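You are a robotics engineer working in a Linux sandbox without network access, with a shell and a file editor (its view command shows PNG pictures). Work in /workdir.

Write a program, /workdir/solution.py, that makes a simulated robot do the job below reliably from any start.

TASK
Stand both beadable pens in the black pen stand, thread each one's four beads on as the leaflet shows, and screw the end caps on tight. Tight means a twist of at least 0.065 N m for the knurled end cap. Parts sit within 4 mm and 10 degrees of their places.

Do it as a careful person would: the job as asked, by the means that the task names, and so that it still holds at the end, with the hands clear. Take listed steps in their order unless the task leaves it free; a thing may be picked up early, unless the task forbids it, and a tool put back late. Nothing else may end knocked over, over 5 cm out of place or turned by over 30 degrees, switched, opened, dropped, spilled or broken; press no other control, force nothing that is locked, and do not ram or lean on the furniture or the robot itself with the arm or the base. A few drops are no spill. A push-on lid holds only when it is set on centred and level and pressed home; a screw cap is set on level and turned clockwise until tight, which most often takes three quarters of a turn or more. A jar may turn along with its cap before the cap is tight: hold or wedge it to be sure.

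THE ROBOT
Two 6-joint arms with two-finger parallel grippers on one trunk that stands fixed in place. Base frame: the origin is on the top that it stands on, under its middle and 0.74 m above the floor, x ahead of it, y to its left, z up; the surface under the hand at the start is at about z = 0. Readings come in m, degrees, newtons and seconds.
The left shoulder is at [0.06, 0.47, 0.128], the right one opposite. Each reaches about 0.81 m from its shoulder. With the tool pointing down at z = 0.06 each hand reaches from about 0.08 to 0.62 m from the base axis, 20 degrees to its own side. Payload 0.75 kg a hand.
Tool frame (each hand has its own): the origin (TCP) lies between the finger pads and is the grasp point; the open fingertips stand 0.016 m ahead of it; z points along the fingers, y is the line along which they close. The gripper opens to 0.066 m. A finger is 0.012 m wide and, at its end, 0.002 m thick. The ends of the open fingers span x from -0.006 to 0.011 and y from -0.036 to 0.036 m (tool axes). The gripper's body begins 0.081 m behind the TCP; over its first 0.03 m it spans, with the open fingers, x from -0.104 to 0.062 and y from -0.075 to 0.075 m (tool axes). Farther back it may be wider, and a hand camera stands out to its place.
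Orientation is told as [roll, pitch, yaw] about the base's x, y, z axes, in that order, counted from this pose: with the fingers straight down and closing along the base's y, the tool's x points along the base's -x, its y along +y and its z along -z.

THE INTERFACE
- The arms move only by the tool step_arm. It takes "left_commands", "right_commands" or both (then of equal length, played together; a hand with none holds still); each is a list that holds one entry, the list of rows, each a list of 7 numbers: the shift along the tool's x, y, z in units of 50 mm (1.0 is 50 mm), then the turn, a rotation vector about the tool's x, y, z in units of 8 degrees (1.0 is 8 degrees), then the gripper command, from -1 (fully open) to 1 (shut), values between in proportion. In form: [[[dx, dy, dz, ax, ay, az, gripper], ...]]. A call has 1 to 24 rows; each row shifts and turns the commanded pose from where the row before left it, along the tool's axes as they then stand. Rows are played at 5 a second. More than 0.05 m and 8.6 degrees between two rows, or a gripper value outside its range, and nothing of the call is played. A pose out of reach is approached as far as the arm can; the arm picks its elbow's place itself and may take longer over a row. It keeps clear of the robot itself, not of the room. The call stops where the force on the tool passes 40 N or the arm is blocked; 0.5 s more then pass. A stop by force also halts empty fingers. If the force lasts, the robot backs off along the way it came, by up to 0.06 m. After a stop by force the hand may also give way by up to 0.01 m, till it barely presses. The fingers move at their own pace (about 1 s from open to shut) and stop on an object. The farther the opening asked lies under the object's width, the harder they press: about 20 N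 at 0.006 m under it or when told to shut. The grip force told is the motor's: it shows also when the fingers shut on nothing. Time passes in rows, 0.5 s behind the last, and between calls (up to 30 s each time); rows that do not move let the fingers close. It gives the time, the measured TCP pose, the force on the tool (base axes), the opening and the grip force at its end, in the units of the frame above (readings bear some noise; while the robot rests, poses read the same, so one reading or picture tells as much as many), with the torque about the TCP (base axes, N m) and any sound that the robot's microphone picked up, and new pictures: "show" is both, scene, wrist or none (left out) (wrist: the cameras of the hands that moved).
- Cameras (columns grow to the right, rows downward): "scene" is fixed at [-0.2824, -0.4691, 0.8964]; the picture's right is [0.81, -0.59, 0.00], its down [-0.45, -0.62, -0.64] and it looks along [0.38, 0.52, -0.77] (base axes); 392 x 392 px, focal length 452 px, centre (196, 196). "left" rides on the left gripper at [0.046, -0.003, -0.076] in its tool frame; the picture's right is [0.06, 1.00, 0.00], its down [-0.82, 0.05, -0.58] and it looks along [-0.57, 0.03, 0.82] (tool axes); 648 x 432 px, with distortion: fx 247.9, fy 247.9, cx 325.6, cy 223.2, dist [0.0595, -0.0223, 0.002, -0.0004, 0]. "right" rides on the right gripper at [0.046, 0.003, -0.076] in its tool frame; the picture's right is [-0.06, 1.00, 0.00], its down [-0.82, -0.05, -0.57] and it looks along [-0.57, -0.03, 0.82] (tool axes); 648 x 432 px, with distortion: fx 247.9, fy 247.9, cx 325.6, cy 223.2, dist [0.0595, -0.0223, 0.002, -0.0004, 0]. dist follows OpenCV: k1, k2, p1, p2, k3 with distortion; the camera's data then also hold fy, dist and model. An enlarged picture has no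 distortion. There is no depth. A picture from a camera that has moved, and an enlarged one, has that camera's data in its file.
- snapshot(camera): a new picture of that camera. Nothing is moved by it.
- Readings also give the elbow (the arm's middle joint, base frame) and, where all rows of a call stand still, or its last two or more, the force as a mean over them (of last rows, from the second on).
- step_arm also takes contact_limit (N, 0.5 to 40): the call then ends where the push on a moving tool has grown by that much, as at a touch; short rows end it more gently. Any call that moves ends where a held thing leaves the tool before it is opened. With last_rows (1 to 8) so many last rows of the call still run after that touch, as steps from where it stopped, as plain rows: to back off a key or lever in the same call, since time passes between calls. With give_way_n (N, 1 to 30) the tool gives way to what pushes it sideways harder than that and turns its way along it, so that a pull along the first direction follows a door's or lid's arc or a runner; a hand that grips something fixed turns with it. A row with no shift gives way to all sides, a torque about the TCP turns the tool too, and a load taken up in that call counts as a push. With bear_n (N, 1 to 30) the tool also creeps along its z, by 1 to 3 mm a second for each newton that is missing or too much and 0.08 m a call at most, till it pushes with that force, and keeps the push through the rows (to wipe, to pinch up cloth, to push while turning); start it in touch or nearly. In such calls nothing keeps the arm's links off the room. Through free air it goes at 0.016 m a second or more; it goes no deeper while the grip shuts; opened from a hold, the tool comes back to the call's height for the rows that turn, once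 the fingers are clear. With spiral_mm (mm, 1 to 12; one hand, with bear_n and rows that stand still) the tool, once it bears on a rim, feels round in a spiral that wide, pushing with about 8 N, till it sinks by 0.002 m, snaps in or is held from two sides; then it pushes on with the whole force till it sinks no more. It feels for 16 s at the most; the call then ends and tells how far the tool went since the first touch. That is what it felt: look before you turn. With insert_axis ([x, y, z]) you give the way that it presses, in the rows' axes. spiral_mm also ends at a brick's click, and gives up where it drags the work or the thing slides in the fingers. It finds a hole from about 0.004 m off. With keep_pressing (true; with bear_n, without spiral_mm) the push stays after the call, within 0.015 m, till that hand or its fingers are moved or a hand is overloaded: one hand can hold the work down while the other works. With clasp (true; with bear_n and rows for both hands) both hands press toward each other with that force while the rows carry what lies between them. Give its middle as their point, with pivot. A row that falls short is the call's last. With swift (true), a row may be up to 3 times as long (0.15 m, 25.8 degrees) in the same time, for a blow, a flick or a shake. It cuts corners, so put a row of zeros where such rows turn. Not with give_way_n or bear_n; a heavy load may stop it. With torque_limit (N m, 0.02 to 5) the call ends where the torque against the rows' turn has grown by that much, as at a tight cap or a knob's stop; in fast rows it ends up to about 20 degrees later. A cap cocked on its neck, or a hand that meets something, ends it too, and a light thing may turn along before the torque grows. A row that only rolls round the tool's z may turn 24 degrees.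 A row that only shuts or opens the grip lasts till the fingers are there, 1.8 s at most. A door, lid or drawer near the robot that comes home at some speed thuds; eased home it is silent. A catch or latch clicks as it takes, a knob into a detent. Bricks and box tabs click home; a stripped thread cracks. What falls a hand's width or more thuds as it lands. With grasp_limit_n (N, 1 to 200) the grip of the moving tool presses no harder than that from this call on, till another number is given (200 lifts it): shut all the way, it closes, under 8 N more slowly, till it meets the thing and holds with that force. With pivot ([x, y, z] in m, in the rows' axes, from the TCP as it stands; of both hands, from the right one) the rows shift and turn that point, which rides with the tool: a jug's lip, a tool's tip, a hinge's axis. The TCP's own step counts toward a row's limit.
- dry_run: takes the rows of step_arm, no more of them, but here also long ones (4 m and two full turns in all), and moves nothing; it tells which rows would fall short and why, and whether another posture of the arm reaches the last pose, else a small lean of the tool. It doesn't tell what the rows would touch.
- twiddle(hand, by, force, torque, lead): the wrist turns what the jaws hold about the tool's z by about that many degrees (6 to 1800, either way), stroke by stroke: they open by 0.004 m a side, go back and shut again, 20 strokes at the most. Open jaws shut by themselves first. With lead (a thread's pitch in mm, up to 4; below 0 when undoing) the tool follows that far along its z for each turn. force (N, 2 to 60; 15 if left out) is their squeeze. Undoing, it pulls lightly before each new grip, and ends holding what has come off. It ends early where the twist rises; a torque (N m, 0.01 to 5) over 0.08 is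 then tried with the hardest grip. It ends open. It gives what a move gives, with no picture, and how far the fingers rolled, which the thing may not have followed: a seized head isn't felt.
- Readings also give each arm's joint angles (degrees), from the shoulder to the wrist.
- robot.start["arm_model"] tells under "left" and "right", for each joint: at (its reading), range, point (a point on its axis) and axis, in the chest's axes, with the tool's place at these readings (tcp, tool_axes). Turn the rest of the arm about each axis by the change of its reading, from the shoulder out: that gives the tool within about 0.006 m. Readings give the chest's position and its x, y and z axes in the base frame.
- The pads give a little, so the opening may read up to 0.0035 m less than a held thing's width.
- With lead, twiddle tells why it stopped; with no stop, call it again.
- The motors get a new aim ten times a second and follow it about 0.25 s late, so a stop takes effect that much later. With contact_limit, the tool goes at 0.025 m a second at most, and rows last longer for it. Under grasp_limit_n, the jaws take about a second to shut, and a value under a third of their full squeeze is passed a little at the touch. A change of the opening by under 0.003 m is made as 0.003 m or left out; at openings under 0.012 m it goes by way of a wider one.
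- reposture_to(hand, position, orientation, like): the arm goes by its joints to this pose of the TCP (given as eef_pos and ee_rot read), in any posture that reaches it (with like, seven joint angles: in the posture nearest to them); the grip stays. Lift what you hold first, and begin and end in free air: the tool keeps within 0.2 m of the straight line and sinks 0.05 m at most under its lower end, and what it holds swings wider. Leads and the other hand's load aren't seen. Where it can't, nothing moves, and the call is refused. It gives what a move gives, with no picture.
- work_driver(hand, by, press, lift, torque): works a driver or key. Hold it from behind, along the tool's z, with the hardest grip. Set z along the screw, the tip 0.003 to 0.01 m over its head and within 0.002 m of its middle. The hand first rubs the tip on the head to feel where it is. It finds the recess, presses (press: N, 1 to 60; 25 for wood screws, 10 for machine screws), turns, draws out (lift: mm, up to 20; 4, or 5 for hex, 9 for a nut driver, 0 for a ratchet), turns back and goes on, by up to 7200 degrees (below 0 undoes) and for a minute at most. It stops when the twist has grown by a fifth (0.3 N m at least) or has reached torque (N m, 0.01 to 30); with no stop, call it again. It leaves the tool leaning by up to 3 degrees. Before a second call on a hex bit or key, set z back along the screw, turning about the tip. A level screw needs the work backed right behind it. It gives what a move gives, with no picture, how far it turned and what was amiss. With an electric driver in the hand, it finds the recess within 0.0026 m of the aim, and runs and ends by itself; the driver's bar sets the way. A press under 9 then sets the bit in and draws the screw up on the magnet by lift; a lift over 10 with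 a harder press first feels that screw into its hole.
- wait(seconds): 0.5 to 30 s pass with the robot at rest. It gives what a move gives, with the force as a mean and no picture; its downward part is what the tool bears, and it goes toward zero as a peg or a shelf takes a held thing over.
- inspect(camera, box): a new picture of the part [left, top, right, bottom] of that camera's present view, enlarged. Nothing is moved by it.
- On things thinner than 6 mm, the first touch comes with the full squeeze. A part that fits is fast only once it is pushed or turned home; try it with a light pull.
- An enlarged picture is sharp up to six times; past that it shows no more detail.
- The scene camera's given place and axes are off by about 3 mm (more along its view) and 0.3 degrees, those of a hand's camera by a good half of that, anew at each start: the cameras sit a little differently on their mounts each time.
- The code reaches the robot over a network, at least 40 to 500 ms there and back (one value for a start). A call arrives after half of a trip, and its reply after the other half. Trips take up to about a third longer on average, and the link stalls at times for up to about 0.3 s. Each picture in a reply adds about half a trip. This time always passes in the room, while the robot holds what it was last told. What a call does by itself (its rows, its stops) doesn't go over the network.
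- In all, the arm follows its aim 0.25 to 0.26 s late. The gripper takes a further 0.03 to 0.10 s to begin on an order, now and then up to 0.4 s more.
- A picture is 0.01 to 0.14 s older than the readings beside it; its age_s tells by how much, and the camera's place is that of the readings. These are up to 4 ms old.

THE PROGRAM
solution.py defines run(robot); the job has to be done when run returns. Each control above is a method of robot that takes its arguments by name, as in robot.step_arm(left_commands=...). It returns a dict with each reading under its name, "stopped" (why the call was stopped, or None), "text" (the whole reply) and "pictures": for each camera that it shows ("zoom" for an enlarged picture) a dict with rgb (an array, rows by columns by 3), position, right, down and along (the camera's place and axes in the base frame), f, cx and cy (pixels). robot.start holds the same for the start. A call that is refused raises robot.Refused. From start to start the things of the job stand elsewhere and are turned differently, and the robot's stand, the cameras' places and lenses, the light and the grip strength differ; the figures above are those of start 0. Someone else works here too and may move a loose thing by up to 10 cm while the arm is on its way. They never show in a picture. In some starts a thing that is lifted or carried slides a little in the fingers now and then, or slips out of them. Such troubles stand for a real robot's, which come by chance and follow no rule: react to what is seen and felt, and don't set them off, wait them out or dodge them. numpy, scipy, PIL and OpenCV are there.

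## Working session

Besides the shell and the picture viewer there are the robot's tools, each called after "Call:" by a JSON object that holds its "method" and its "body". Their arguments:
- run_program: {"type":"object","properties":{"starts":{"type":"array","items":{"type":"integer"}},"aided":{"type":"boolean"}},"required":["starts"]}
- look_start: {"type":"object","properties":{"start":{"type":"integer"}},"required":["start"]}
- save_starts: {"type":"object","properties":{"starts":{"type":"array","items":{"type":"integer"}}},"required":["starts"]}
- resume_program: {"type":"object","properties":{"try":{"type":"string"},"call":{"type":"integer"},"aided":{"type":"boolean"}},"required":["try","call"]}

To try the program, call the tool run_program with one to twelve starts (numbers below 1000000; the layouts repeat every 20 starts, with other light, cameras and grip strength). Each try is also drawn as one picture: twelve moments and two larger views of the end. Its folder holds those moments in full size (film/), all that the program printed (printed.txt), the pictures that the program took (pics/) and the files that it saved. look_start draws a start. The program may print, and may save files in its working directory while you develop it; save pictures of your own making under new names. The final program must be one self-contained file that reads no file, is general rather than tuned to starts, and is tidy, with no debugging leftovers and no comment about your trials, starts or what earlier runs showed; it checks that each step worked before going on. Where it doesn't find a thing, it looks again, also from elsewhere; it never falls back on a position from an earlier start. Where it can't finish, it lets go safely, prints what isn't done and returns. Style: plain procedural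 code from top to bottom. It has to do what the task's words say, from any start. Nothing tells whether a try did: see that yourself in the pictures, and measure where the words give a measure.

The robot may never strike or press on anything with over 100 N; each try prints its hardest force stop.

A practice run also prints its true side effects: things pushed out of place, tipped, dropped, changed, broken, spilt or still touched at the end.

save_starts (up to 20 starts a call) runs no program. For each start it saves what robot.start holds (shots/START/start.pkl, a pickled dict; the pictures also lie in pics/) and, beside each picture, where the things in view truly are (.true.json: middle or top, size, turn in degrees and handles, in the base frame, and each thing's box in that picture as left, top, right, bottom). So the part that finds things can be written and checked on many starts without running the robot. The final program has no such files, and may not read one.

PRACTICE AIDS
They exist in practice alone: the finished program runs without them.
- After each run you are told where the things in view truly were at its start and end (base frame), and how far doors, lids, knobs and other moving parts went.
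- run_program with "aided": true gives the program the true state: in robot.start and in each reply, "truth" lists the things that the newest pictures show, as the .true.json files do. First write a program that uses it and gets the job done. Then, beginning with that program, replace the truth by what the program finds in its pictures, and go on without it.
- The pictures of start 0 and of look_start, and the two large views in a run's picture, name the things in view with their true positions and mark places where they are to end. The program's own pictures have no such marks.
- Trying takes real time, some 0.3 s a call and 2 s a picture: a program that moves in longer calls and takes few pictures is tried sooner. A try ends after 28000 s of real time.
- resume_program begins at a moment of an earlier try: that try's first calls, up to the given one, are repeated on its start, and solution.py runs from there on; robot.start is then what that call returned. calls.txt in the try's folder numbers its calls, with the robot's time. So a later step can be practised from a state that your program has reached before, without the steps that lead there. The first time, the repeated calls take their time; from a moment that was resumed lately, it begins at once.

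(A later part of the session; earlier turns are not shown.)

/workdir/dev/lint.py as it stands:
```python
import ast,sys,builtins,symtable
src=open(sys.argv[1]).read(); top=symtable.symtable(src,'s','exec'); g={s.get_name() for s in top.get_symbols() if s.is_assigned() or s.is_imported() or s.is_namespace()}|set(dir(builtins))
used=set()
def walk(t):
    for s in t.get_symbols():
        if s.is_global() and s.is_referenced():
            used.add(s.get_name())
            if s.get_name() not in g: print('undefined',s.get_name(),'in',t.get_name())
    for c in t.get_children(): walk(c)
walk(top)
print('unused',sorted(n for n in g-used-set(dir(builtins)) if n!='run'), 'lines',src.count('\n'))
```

```bash
cd /workdir; ls; ls dev dev/src; wc -l dev/src/*.py; ls -d */ | head -50
```

```text
dev
pics
runs
shots
solution.py
start0
tmp
dev:
an_axerr.py
an_axis.py
an_band.py
an_band2.py
an_band3.py
an_big.py
an_board.py
an_cal.py
an_col.py
an_col2.py
an_col3.py
an_colset.py
an_dead.py
an_depth.py
an_dims.py
an_exam.py
an_feas.py
an_fing.py
an_fing2.py
an_fing3.py
an_foot.py
an_gold.py
an_inhand.py
an_lag.py
an_law.py
an_lead.py
an_load.py
an_lying.py
an_metal.py
an_miss.py
an_model.py
an_model2.py
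an_mover.py
an_near.py
an_neg.py
an_parts.py
an_pen.py
an_pencol.py
an_pins.py
an_reach.py
an_rod.py
an_self.py
an_show.py
an_slip.py
an_spots.py
an_spots2.py
an_stage.py
an_stuck.py
an_tight.py
an_trim.py
an_tw.py
an_tw3.py
an_way.py
an_way2.py
base0.py
base1.py
base2.py
brief.py
build.sh
calib.py
calib2.py
ed.py
exp13.py
exp16.py
exp17.py
exp18.py
exp_lost.py
exp_pin.py
exp_pin2.py
exp_pin3.py
exp_pin4.py
exp_pin5.py
exp_pin6.py
exp_tw.py
exp_tw2.py
f_drop.py
f_mix.py
fing.py
harness.py
kin.py
lib.py
lint.py
logs.py
mock.py
mont.py
moves.py
pics.py
plot.py
rb.py
resume.py
show.py
src
src_v1
src_v2
src_v3
src_v4
src_v5
src_v6

dev/src:
10_core.py
20_vision.py
30_plan.py
40_calibrate.py
50_find.py
60_handle.py
70_mount.py
75_screw.py
80_run.py
  243 dev/src/10_core.py
  342 dev/src/20_vision.py
  244 dev/src/30_plan.py
  121 dev/src/40_calibrate.py
  377 dev/src/50_find.py
  252 dev/src/60_handle.py
  119 dev/src/70_mount.py
   92 dev/src/75_screw.py
  107 dev/src/80_run.py
 1897 total
dev/
pics/
runs/
shots/
start0/
tmp/
```

```bash
cd /workdir/dev; cat build.sh; cat harness.py; cat brief.py | head -80
```

```text
cd /workdir/dev; cat src/*.py $1 harness.py > ../solution.py; python3 lint.py ../solution.py


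# ---- development harness ----
import pickle as _pickle, time as _time, copy as _copy
_LOG = []
_W = {}
def _strip(r):
    r = dict(r)
    if 'pictures' in r: r['pictures'] = {k: {a: b for a, b in c.items() if a != 'rgb'} | {'sum': int(c['rgb'][::7, ::7].sum())} for k, c in r['pictures'].items()}
    return r
class _Logged:
    def __init__(s, robot): s._r = robot; s.start = robot.start; s.Refused = robot.Refused; s.last = robot.start; s.truth = {}; _LOG.append(('start', {}, _strip(robot.start), 0.0))
    def __getattr__(s, name):
        def call(**kw):
            r = getattr(s._r, name)(**kw); s.last = r
            _LOG.append((name, kw, _strip(r), _time.process_time())); return r
        return call
def _snapshot():
    w = dict(_W['world'], sightings=[])
    return _pickle.dumps(w)
def note(*a):
    if a[0] == 'world': _W['world'] = a[1]; return
    if a[0] in ('step', 'mount', 'lost'): _LOG.append(('state', _snapshot(), None, _time.process_time()))
    _LOG.append(('note', _copy.deepcopy(a), None, _time.process_time()))
_run = run
def run(robot):
    np.set_printoptions(precision=2, suppress=True, linewidth=200)
    cv2.setNumThreads(1)
    try: _run(_Logged(robot))
    finally:
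        if _W: _LOG.append(('state', _snapshot(), None, _time.process_time()))
        _pickle.dump(_LOG, open('log.pkl', 'wb'))
"""brief.py RUN...: one line per step, letters for the events"""
from logs import *
import sys
for run in sys.argv[1:]:
    L=load(run); out=[]; 
    for i,e in enumerate(L):
        if e[0]=='note':
            n=e[1]; k=n[0]
            if k=='step': out.append(' %s@%d:'%(n[1][:3],i))
            elif not out: continue
            elif k=='grasp': out.append('G' if n[3] else 'g')
            elif k=='closed': out.append('x' if n[2] else 'c%d'%(n[3]*1000) if not .0105<n[3]<.0178 else '')
            elif k=='mount': out.append('M' if n[3] is not None else '')
            elif k=='set down': out.append('S')
            elif k=='lift': out.append('^' if n[1] is not None and n[2] is not None and n[2][2]<n[1][2]+.006 else '?' if n[1] is None else '!')
            elif k=='board' and n[5]!=1: out.append('v')
            elif k=='way' and (n[1]>.004): out.append('w')
            elif k=='grip cap': out.append('t')
        elif e[2] and e[2].get('stopped'): out.append('[%s]'%('slip' if 'left the tool' in e[2]['stopped'] else e[2]['stopped'][-60:]))
    print(run,'cpu %.0f'%L[-1][3],''.join(out))
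```

```bash
cd /workdir/dev; ls ../runs | tail -15; cat logs.py | head -30; python3 brief.py $(ls ../runs | grep '^042') 2>&1 | head -20
```

```text
041_start1021
041_start1022
041_start1023
042_start1006
042_start1015
042_start1020
042_start1024
042_start1025
042_start1026
042_start1027
042_start1028
042_start1029
042_start1031
042_start1032
042_start1035
import pickle, glob, numpy as np, cv2, os
np.set_printoptions(precision=2, suppress=True, linewidth=200)
def load(run):
    """log entries with a 'file' for each picture"""
    d = run if os.path.isdir(run) else '/workdir/runs/' + run
    if os.path.exists(d + '/log2.pkl'): return pickle.load(open(d + '/log2.pkl', 'rb'))
    L = pickle.load(open(d + '/log.pkl', 'rb'))
    files = {int(cv2.imread(f)[::7, ::7].sum()): os.path.abspath(f) for f in sorted(glob.glob(d + '/pics/*.png'))}
    for e in L:
        if e[2]:
            for c in e[2].get('pictures', {}).values(): c['file'] = files.get(c['sum'])
    pickle.dump(L, open(d + '/log2.pkl', 'wb'))
    return L
def filled(r):
    r = dict(r)
    if 'pictures' in r: r['pictures'] = {k: dict(c, rgb=cv2.imread(c['file'])[..., ::-1].copy()) for k, c in r['pictures'].items()}
    return r
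def sheet(ims, out='/workdir/tmp/m.png', cols=3, w=None, labels=None):
    if w: ims = [cv2.resize(i, (w, int(i.shape[0] * w / i.shape[1])), interpolation=cv2.INTER_AREA if i.shape[1] > w else cv2.INTER_CUBIC) for i in ims]
    H = max(i.shape[0] for i in ims); W = max(i.shape[1] for i in ims)
    M = np.zeros((H * ((len(ims) + cols - 1) // cols), W * cols, 3), np.uint8)
    for k, i in enumerate(ims):
        i = np.clip(i, 0, 255).astype(np.uint8)
        if i.ndim == 2: i = np.dstack([i] * 3)
        M[k // cols * H:k // cols * H + i.shape[0], k % cols * W:k % cols * W + i.shape[1]] = i
        if labels:
            for j, line in enumerate(str(labels[k]).split('\n')):
                for th, c in ((2, (0, 0, 0)), (1, (255, 255, 0))): cv2.putText(M, line, (k % cols * W + 2, k // cols * H + 10 + 11 * j), 0, 0.36, c, th, cv2.LINE_AA)
    cv2.imwrite(out, M[..., ::-1])
042_start1006 cpu 96  pin@132:GM tea@199:GM blu@274:GM pur@347:GM yel@419:GM gol@506:GM sil@584:GSGM whi@723:G^M gre@797:GM red@878:G^M cap@957:GSGSGMtttt cap@1311:GMtttt
042_start1015 cpu 62  pin@132:GM tea@222:GM blu@297:GM pur@393:GM yel@475:GM gol@551:vGM sil@705:GM whi@769:GM gre@838:GM red@910:GM cap@984:GMtttt cap@1205:GMtttt
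042_start1020 cpu 58  pin@130:GM tea@201:GM blu@276:GM pur@352:GM yel@432:GM gol@508:GM sil@595:GM whi@668:GM gre@740:GM red@815:GM cap@895:GMMMtttt cap@1177:GMtttt
042_start1024 cpu 81  pin@129:GM tea@196:GM blu@273:G?M pur@362:GM yel@453:GM gol@539:GM sil@616:GM whi@712:GM gre@785:GM red@859:GM cap@939:GSGSGM[slip]GMtttt cap@1318:vvvGMMtttt
042_start1025 cpu 82  pin@138:GM tea@213:GM blu@296:vvGM pur@425:GM yel@503:GM gol@590:GM sil@680:G^M whi@761:GM gre@834:GM red@901:GM cap@979:GSGMtttt cap@1269:GMtttt
042_start1026 cpu 154  pin@129:GM tea@199:GM blu@266:GM pur@347:GM yel@427:GM gol@512:GM sil@603:vvvGSGM whi@840:G^M[slip]vGSGM gre@1014:GM red@1092:G^M cap@1175:GSGSGMtttt cap@1491:GMtttt
042_start1027 cpu 124  pin@136:GM tea@203:GM blu@291:vvvvvGvGM pur@524:GSGM yel@642:GM gol@715:GMM sil@812:GM whi@887:GM gre@969:GM red@1038:G^M cap@1116:GMtttt cap@1369:G^Mtttt
042_start1028 cpu 67  pin@130:GM tea@198:GM blu@270:GM pur@346:vvGM yel@458:GM gol@530:GM sil@609:GM whi@695:GM gre@772:G^M red@848:GM cap@924:GMtttt cap@1168:GMMtttt
042_start1029 cpu 154  pin@135:GM tea@200:GM blu@269:G^M pur@347:GM yel@421:GMMSGMM gol@610:GM sil@683:vvvvvvvvvGSGM whi@1023:GM gre@1091:GM red@1162:GM cap@1230:GMMtttt cap@1500:GMtttt
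042_start1031 cpu 70  pin@133:GM tea@209:GM blu@281:GM pur@356:G^M yel@438:GM gol@515:GM sil@596:vGM whi@730:GM gre@790:GvG^M red@916:G^M cap@1000:G^Mtttt cap@1218:G^Mtttt
042_start1032 cpu 90  pin@131:GM tea@202:GM blu@272:GM pur@348:GM yel@433:GM gol@505:GM sil@584:GM whi@663:GMM gre@775:GM red@850:GM cap@926:GSGMttttt cap@1218:vGMMSGM[slip]vGSGMttttt
042_start1035 cpu 82  pin@133:GM tea@200:GM blu@271:GM pur@351:GM[slip]vGM yel@501:GM gol@584:vvvGM sil@794:GM whi@862:GM gre@955:GM red@1032:GM cap@1103:GMtttt cap@1333:GMtttt
```

```bash
cd /workdir/dev; cat src/10_core.py src/20_vision.py | cut -c1-260 | head -330
```

```text
import cv2
import numpy as np
from scipy.spatial.transform import Rotation

rad, deg = np.radians, np.degrees
X, Y, Z = np.eye(3)
MM = 0.001

# Geometry. A pose is a pair (position, rotation matrix).

DOWN = np.diag([-1.0, 1.0, -1.0])


def norm(v):
    return np.sqrt(np.square(v).sum(-1))


def unit(v):
    return v / (norm(v)[..., None] + 1e-12)


def turn(vector):
    return cv2.Rodrigues(np.asarray(vector, float))[0]


def turn_of(R):
    return Rotation.from_matrix(R).as_rotvec()


def turn_between(a, b):
    """The least turn that takes direction a to direction b."""
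    pivot = np.cross(a, b)
    angle = np.arctan2(norm(pivot), a @ b)
    return turn(unit(pivot if norm(pivot) > 1e-6 else np.cross(a, np.eye(3)[np.abs(a).argmin()])) * angle)


def angle_between(a, b):
    return deg(np.arccos(np.clip(a @ b, -1, 1)))


def compose(a, b):
    return a[0] + a[1] @ b[0], a[1] @ b[1]


def inverse(pose):
    return -pose[1].T @ pose[0], pose[1].T


def shifted(pose, shift):
    return pose[0] + shift, pose[1]


def changed(pose, change):
    return pose[0] + change[:3], turn(change[3:]) @ pose[1]


def change_between(a, b):
    return np.r_[b[0] - a[0], turn_of(b[1] @ a[1].T)]


def spread(pose, points):
    return pose[0] + points @ pose[1].T


def level_pose(x, y, z, yaw):
    return np.array([x, y, z]), turn(Z * yaw)


def tool_turn(yaw, pitch):
    """The tool's rotation; with both angles at 0 degrees the fingers point down."""
    return turn(Z * rad(yaw)) @ turn(Y * rad(pitch)) @ DOWN


# Arms. Joint angles are the read ones: waist, shoulder, elbow, forearm roll, wrist pitch, wrist roll.

JOINTS = [0, 1, 3, 4, 5, 6]
FLANGE = np.array([[0.0, 0, 1], [0, 1, 0], [-1, 0, 0]])
CRANK = np.arctan(0.2)
SAG = rad([0, 2.15, 2.15, 5.8, 2.7, 0])  # per metre of the hand's lever about the joint
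FRICTION = rad([0.25, 0.1, 0.1, 0.04, 0.02, 0.3])
FULL_OPENING = 66 * MM


def new_arm(robot, name):
    """An arm as it is drawn; the calibration later moves its base and sets its offsets."""
    model = robot.start["arm_model"][name]
    points = np.array(model["point"])
    side = -np.sign(model["axis"][0][2])
    signs = np.array([-side, 1, 1, -side, 1, -side])
    drawn = {"base": (points[1] + robot.start["chest position"], np.eye(3)), "offset": np.zeros(6),
             "lengths": norm(np.diff([*points[1::2], model["tcp"]], axis=0))}
    arm = {**drawn, "drawn": drawn, "name": name, "side": side, "lead": np.zeros((2, 6)), "grip": -1.0, "load": None, "parked": False,
           "errors": np.zeros(15), "greys": [], "limits": np.sort(rad(model["range"])[JOINTS] * signs[:, None])}
    take_readings(arm, robot.start)
    drawn["camera"] = compose(inverse(pose_at(drawn, arm["q"])), camera_of(robot.start["pictures"][name]))
    arm["camera"] = arm["mount"] = drawn["camera"]
    return arm


def links(arm, q):
    """The tool's pose, and for each joint a point on its axis and that axis."""
    (shoulder, base), (upper, lower, hand), q = arm["base"], arm["lengths"], q + arm["offset"]
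    waist = base @ turn(Z * q[0])
    elbow = shoulder + waist @ turn(Y * (q[1] + CRANK)) @ Z * upper
    fore = waist @ turn(Y * (q[1] + q[2] - np.pi / 2))
    wrist = elbow + fore[:, 0] * lower
    rolled = fore @ turn(X * q[3])
    R = rolled @ turn(Y * q[4]) @ turn(X * q[5]) @ FLANGE
    axes = np.array([base[:, 2], waist[:, 1], waist[:, 1], fore[:, 0], rolled[:, 1], R[:, 2]])
    pivots = np.array([shoulder, shoulder, elbow, wrist, wrist, wrist])
    return (wrist + R[:, 2] * hand, R), pivots, axes


def pose_at(arm, q):
    return links(arm, q)[0]


def tool_pose(arm):
    return pose_at(arm, arm["q"])


def joints_for(arm, pose):
    """Joint angles for a pose of the tool; out of reach the elbow comes out straight."""
    p, R = compose(inverse(arm["base"]), pose)
    a, b, hand = arm["lengths"]
    reach = p - R[:, 2] * hand
    d = norm(reach)
    inner = np.arccos(np.clip([(a * a + d * d - b * b) / (2 * a * d), (a * a + b * b - d * d) / (2 * a * b)], -1, 1))
    waist = np.arctan2(reach[1], reach[0])
    shoulder = np.arctan2(norm(reach[:2]), reach[2]) - inner[0] - CRANK
    elbow = np.pi - inner[1] + CRANK
    M = (turn(Z * waist) @ turn(Y * (shoulder + elbow - np.pi / 2))).T @ R @ FLANGE.T
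    wrist = np.arctan2(M[1, 0], -M[2, 0]), np.arccos(np.clip(M[0, 0], -1, 1)), np.arctan2(M[0, 1], M[0, 2])
    return np.array([waist, shoulder, elbow, *wrist]) - arm["offset"]


def take_readings(arm, reply):
    name = arm["name"]
    R = Rotation.from_euler("xyz", reply[name + "_ee_rot"], degrees=True).as_matrix() @ DOWN
    arm["q"] = joints_for(arm["drawn"], (np.array(reply[name + "_eef_pos"]), R))
    arm["width"], arm["reply"] = reply[name + "_grip_width"], reply


def fix_aim(robot, arm):
    """Rows count from the commanded pose, which no reading tells and which a stop changes. This sets it anew, to
    what keeps the arm where it is."""
    name, arm["aim"] = arm["name"], aim_for(arm, arm["q"], 0)
    p, R = pose_at(arm["drawn"], arm["aim"])
    angles = Rotation.from_matrix(R @ DOWN).as_euler("xyz", degrees=True)
    try:
        take_readings(arm, robot.reposture_to(hand=name, position=p.tolist(), orientation=angles.tolist(),
                                              like=arm["reply"][name + "_joint angles"]))
    except robot.Refused:
        note("refused", name)


def play(robot, arm, aims, **options):
    """Sends the aims as rows; gives why they were stopped, or None."""
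    poses = [pose_at(arm["drawn"], q) for q in [arm["aim"], *aims]]
    moves = [compose(inverse(a), b) for a, b in zip(poses, poses[1:])]
    rows = [[*map(float, p / 0.05), *map(float, deg(turn_of(R)) / 8), arm["grip"]] for p, R in moves]
    arm["aim"] = aims[-1]
    for first in range(0, len(rows), 24):
        reply = robot.step_arm(**{arm["name"] + "_commands": [rows[first:first + 24]]}, **options)
        take_readings(arm, reply)
        if reply["stopped"] or "out of reach" in reply["text"]:
            fix_aim(robot, arm)
            return reply["stopped"] or "out of reach"
    return None


def steps_between(arm, a, b, stride):
    """Even steps from joint angles a to b, each short enough for one row."""
    count = 1
    while True:
        path = np.linspace(a, b, count + 1)
        poses = [pose_at(arm, q) for q in path]
        changes = np.array([change_between(u, v) for u, v in zip(poses, poses[1:])])
        excess = max(norm(changes[:, :3]).max() / stride, norm(changes[:, 3:]).max() / rad(8))
        if excess <= 1:
            return list(path[1:])
        count = max(count + 1, int(count * excess))


def aim_for(arm, q, way):
    """The aim that brings the joints, each turning its way, to rest at q: it leads by what gravity and friction take."""
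    (_, R), pivots, axes = links(arm, q)
    sag = SAG * np.cross(axes, pivots[5] + 0.1 * R[:, 2] - pivots)[:, 2]
    return q + sag + arm["lead"][0] + way * (FRICTION + 0.55 * np.abs(sag) + arm["lead"][1])


def drive(robot, arm, stations, stride=0.035):
    """Moves through joint angles and learns from what the joints fell short; gives why it was stopped, or None."""
    aims = [arm["aim"]]
    for before, q in zip([arm["q"], *stations], stations):
        way = np.sign(q - before) * (np.abs(q - before) > rad(0.05))
        aims += steps_between(arm, aims[-1], aim_for(arm, q, way), stride)
    stopped = play(robot, arm, aims[1:])
    if not stopped and push_on(arm) < 4:
        short = np.clip(q - arm["q"], -rad(0.5), rad(0.5)) * np.abs(way)
        arm["lead"] = np.clip(arm["lead"] + 0.14 * np.array([short, short * way]), -rad(0.6), rad(0.6))
    return stopped


def push_on(arm):
    """The upward force on the tool."""
    return arm["reply"][arm["name"] + "_force"][2]


def line_between(arm, start, goal):
    change = change_between(start, goal)
    count = int(norm(change[:3]) / 0.025) + 1
    return [joints_for(arm, changed(start, change * (k + 1) / count)) for k in range(count)]


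def slide(robot, arm, goal, stride=0.02):
    """Moves the tool to a pose along a straight line."""
    return drive(robot, arm, line_between(arm, tool_pose(arm), goal), stride)


def trim(robot, arm, point, target, within, within_height, tries=10):
    """Brings a point of the tool onto a target near by. Each joint that turns adds its own error, so only the wrist
    turns and, for the height, the shoulder or the elbow. Gives what is left when it is there or held up."""
    for attempt in range(tries + 1):
        (p, R), pivots, axes = links(arm, arm["q"])
        error = target - (p + R @ point)
        level = bool(abs(error[2]) < within_height)
        note("trim", error, push_on(arm))
        if attempt == tries or (level and norm(error[:2]) < within) or (attempt and push_on(arm) > 5.5):
            return error
        sweeps, options = np.cross(axes, p + R @ point - pivots), []
        for used in [[1, 3, 4], [2, 3, 4]] + [[3, 4]] * level:
            turns = np.zeros(6)
            turns[used] = np.linalg.lstsq(sweeps[used].T, error, rcond=None)[0]
            options.append((norm(turns @ axes) + 5 * norm((turns @ sweeps - error)[:2]) + 0.01 * len(used), turns))
        turns = min(options, key=lambda option: option[0])[1]
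        if drive(robot, arm, [arm["q"] + turns / max(1, np.abs(turns).max() / rad(4))], 0.008):
            return target - spread(tool_pose(arm), point)


def set_opening(robot, arm, opening, **options):
    arm["grip"] = float(1 - 2 * opening / FULL_OPENING)
    return play(robot, arm, [arm["aim"]], **options)


# Shapes, given in mm. A shape is a list of convex solids along its own z axis. Each has corners, which give its
# outline, and faces, whose borders show as edges from the side that sees them run anticlockwise.

def ring(radius, height, sides):
    angles = (np.arange(sides) + 0.5) * 2 * np.pi / sides
    return np.c_[radius * np.cos(angles), radius * np.sin(angles), np.full(sides, height)] * MM


def solid(corners, faces=()):
    normals = [np.cross(face[1] - face[0], face[2] - face[1]) for face in faces]
    borders = [[a, b, normal] for face, normal in zip(faces, normals) for a, b in zip(face, np.roll(face, -1, 0))]
    return {"corners": np.vstack(corners), "borders": np.reshape(borders, (-1, 3, 3))}


def facets(rings):
    return [np.array([low[k - 1], low[k], high[k], high[k - 1]]) for low, high in zip(rings, rings[1:]) for k in range(len(low))]


def lathe(profile, top=(), bottom=(), sides=32):
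    """A turned solid from (radius, height) pairs, with circles of the given radii on its ends."""
    rings = [ring(r, h, sides) for r, h in profile]
    ends = [ring(r, profile[-1][1], sides) for r in top] + [ring(r, profile[0][1], sides)[::-1] for r in bottom]
    return solid(rings, ends + (facets(rings) if sides < 12 else []))


def rectangle(length, width, height, x=0, y=0):
    return (np.array([[1, 1, 0], [-1, 1, 0], [-1, -1, 0], [1, -1, 0]]) * [length, width, 0] / 2 + [x, y, height]) * MM


def both_sides(finger, opening):
    return [(finger + Y * opening / 2) * [1, side, 1] for side in (-1, 1)]


def lifted(part, height):
    return {"corners": part["corners"] + Z * height, "borders": part["borders"] + np.outer([1, 1, 0], Z * height)}


MAT = [solid([rectangle(175.2, 155.2, 5), rectangle(175.2, 155.2, 6)])]
FACETED = [(5.45, -7), (9, -2.95), (9, 2.95), (5.45, 7)]
SHAPES = {
    "round": [lathe([(9 * np.cos(a), 9 * np.sin(a)) for a in np.linspace(-1.095, 1.095, 13)], (4.5, 3.45), (4.5, 3.45))],
    "faceted": [lathe(FACETED, (3.4,), (3.4,), 8)],
    "spacer": [lathe([(6.5, -4), (7.5, -2.9), (7.5, 2.9), (6.5, 4)], (6.5, 3.45), (6.5, 3.45))],
    "cap": [lathe([(6.5, -7), (7, -6.4), (7, 6.4), (6.5, 7)], (6.5,), (6.5,))],
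    "pen": [lathe([(9, 0), (9.5, 0.5), (9.5, 2.5), (9, 3)], (9,), (9,)), lathe([(6, 3), (6, 32.5), (5.5, 33)], (5.7,)),
            lathe([(2, 33), (2, 95), (1, 96)])],
}
KNURLED = [{**SHAPES["cap"][0], "borders": np.vstack([SHAPES["cap"][0]["borders"],
                                                     np.stack([ring(7, -5.5, 14), ring(7, 5.5, 14), ring(1, 0, 14)], 1)])}]
PEN_FOOT = [lathe([(1, -40), (1, -34)]), lathe([(1.5, -34), (7.6, -26.5), (7.6, 0)], sides=4)]
STAND = [solid([rectangle(56, 140, 0), rectangle(56, 140, 48)],
               [rectangle(56, 140, 48), rectangle(11.4, 11.4, 48, 0, 40), rectangle(11.4, 11.4, 48, 0, -40)])]
LEAFLET = [solid([rectangle(0, 420, 0), rectangle(0, 420, 265, 96.5)])]
FINGERTIP = np.array([[x, y, 16] for x in (8, -2) for y in (0, 1.5)] +
                     [[x, y, -14] for x in (15.5, -10.5) for y in (1.4, 7.7)]) * MM
FINGER = np.array([[8, 0, 16], [8, 1.5, 16], [-2, 0, 16], [-2, 1.5, 16], [30, 23, -54], [31, 4, -60],
                   [-26, 4, -69], [-26, 23, -60], [25, 25, -80], [-21, 4, -80]]) * MM


# Pictures. A view is one undistorted picture with the place of its camera.

def camera_of(picture):
    axes = np.stack([picture["right"], picture["down"], picture["along"]], 1)
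    return np.array(picture["position"]), Rotation.from_matrix(axes).as_matrix()


def placed(view):
    """Sets the view's camera by its arm's present calibration, and marks what the fingers hide."""
    view["tool"] = pose_at(view["arm"], view["q"])
    view["camera"] = compose(view["tool"], view["arm"]["camera"])
    view["hidden"] = np.zeros(view["rgb"].shape[:2], np.uint8)
    for finger in both_sides(FINGER, view["width"]):
        blot(view, view["hidden"], spread(view["tool"], finger), 0.6 * MM)
    return view


def view_of(arm, picture):
    drawn = arm["drawn"]
    q = joints_for(drawn, compose(camera_of(picture), inverse(drawn["camera"])))
    return placed({"arm": arm, "q": q, "width": arm["width"], "rgb": picture["rgb"], "f": picture["f"],
                   "centre": np.array([picture["cx"], picture["cy"]]) - 0.5})


def look(robot, arm, points=None, margin=0.0):
    """A new view from the hand's camera, enlarged to show the points and a margin round them."""
```

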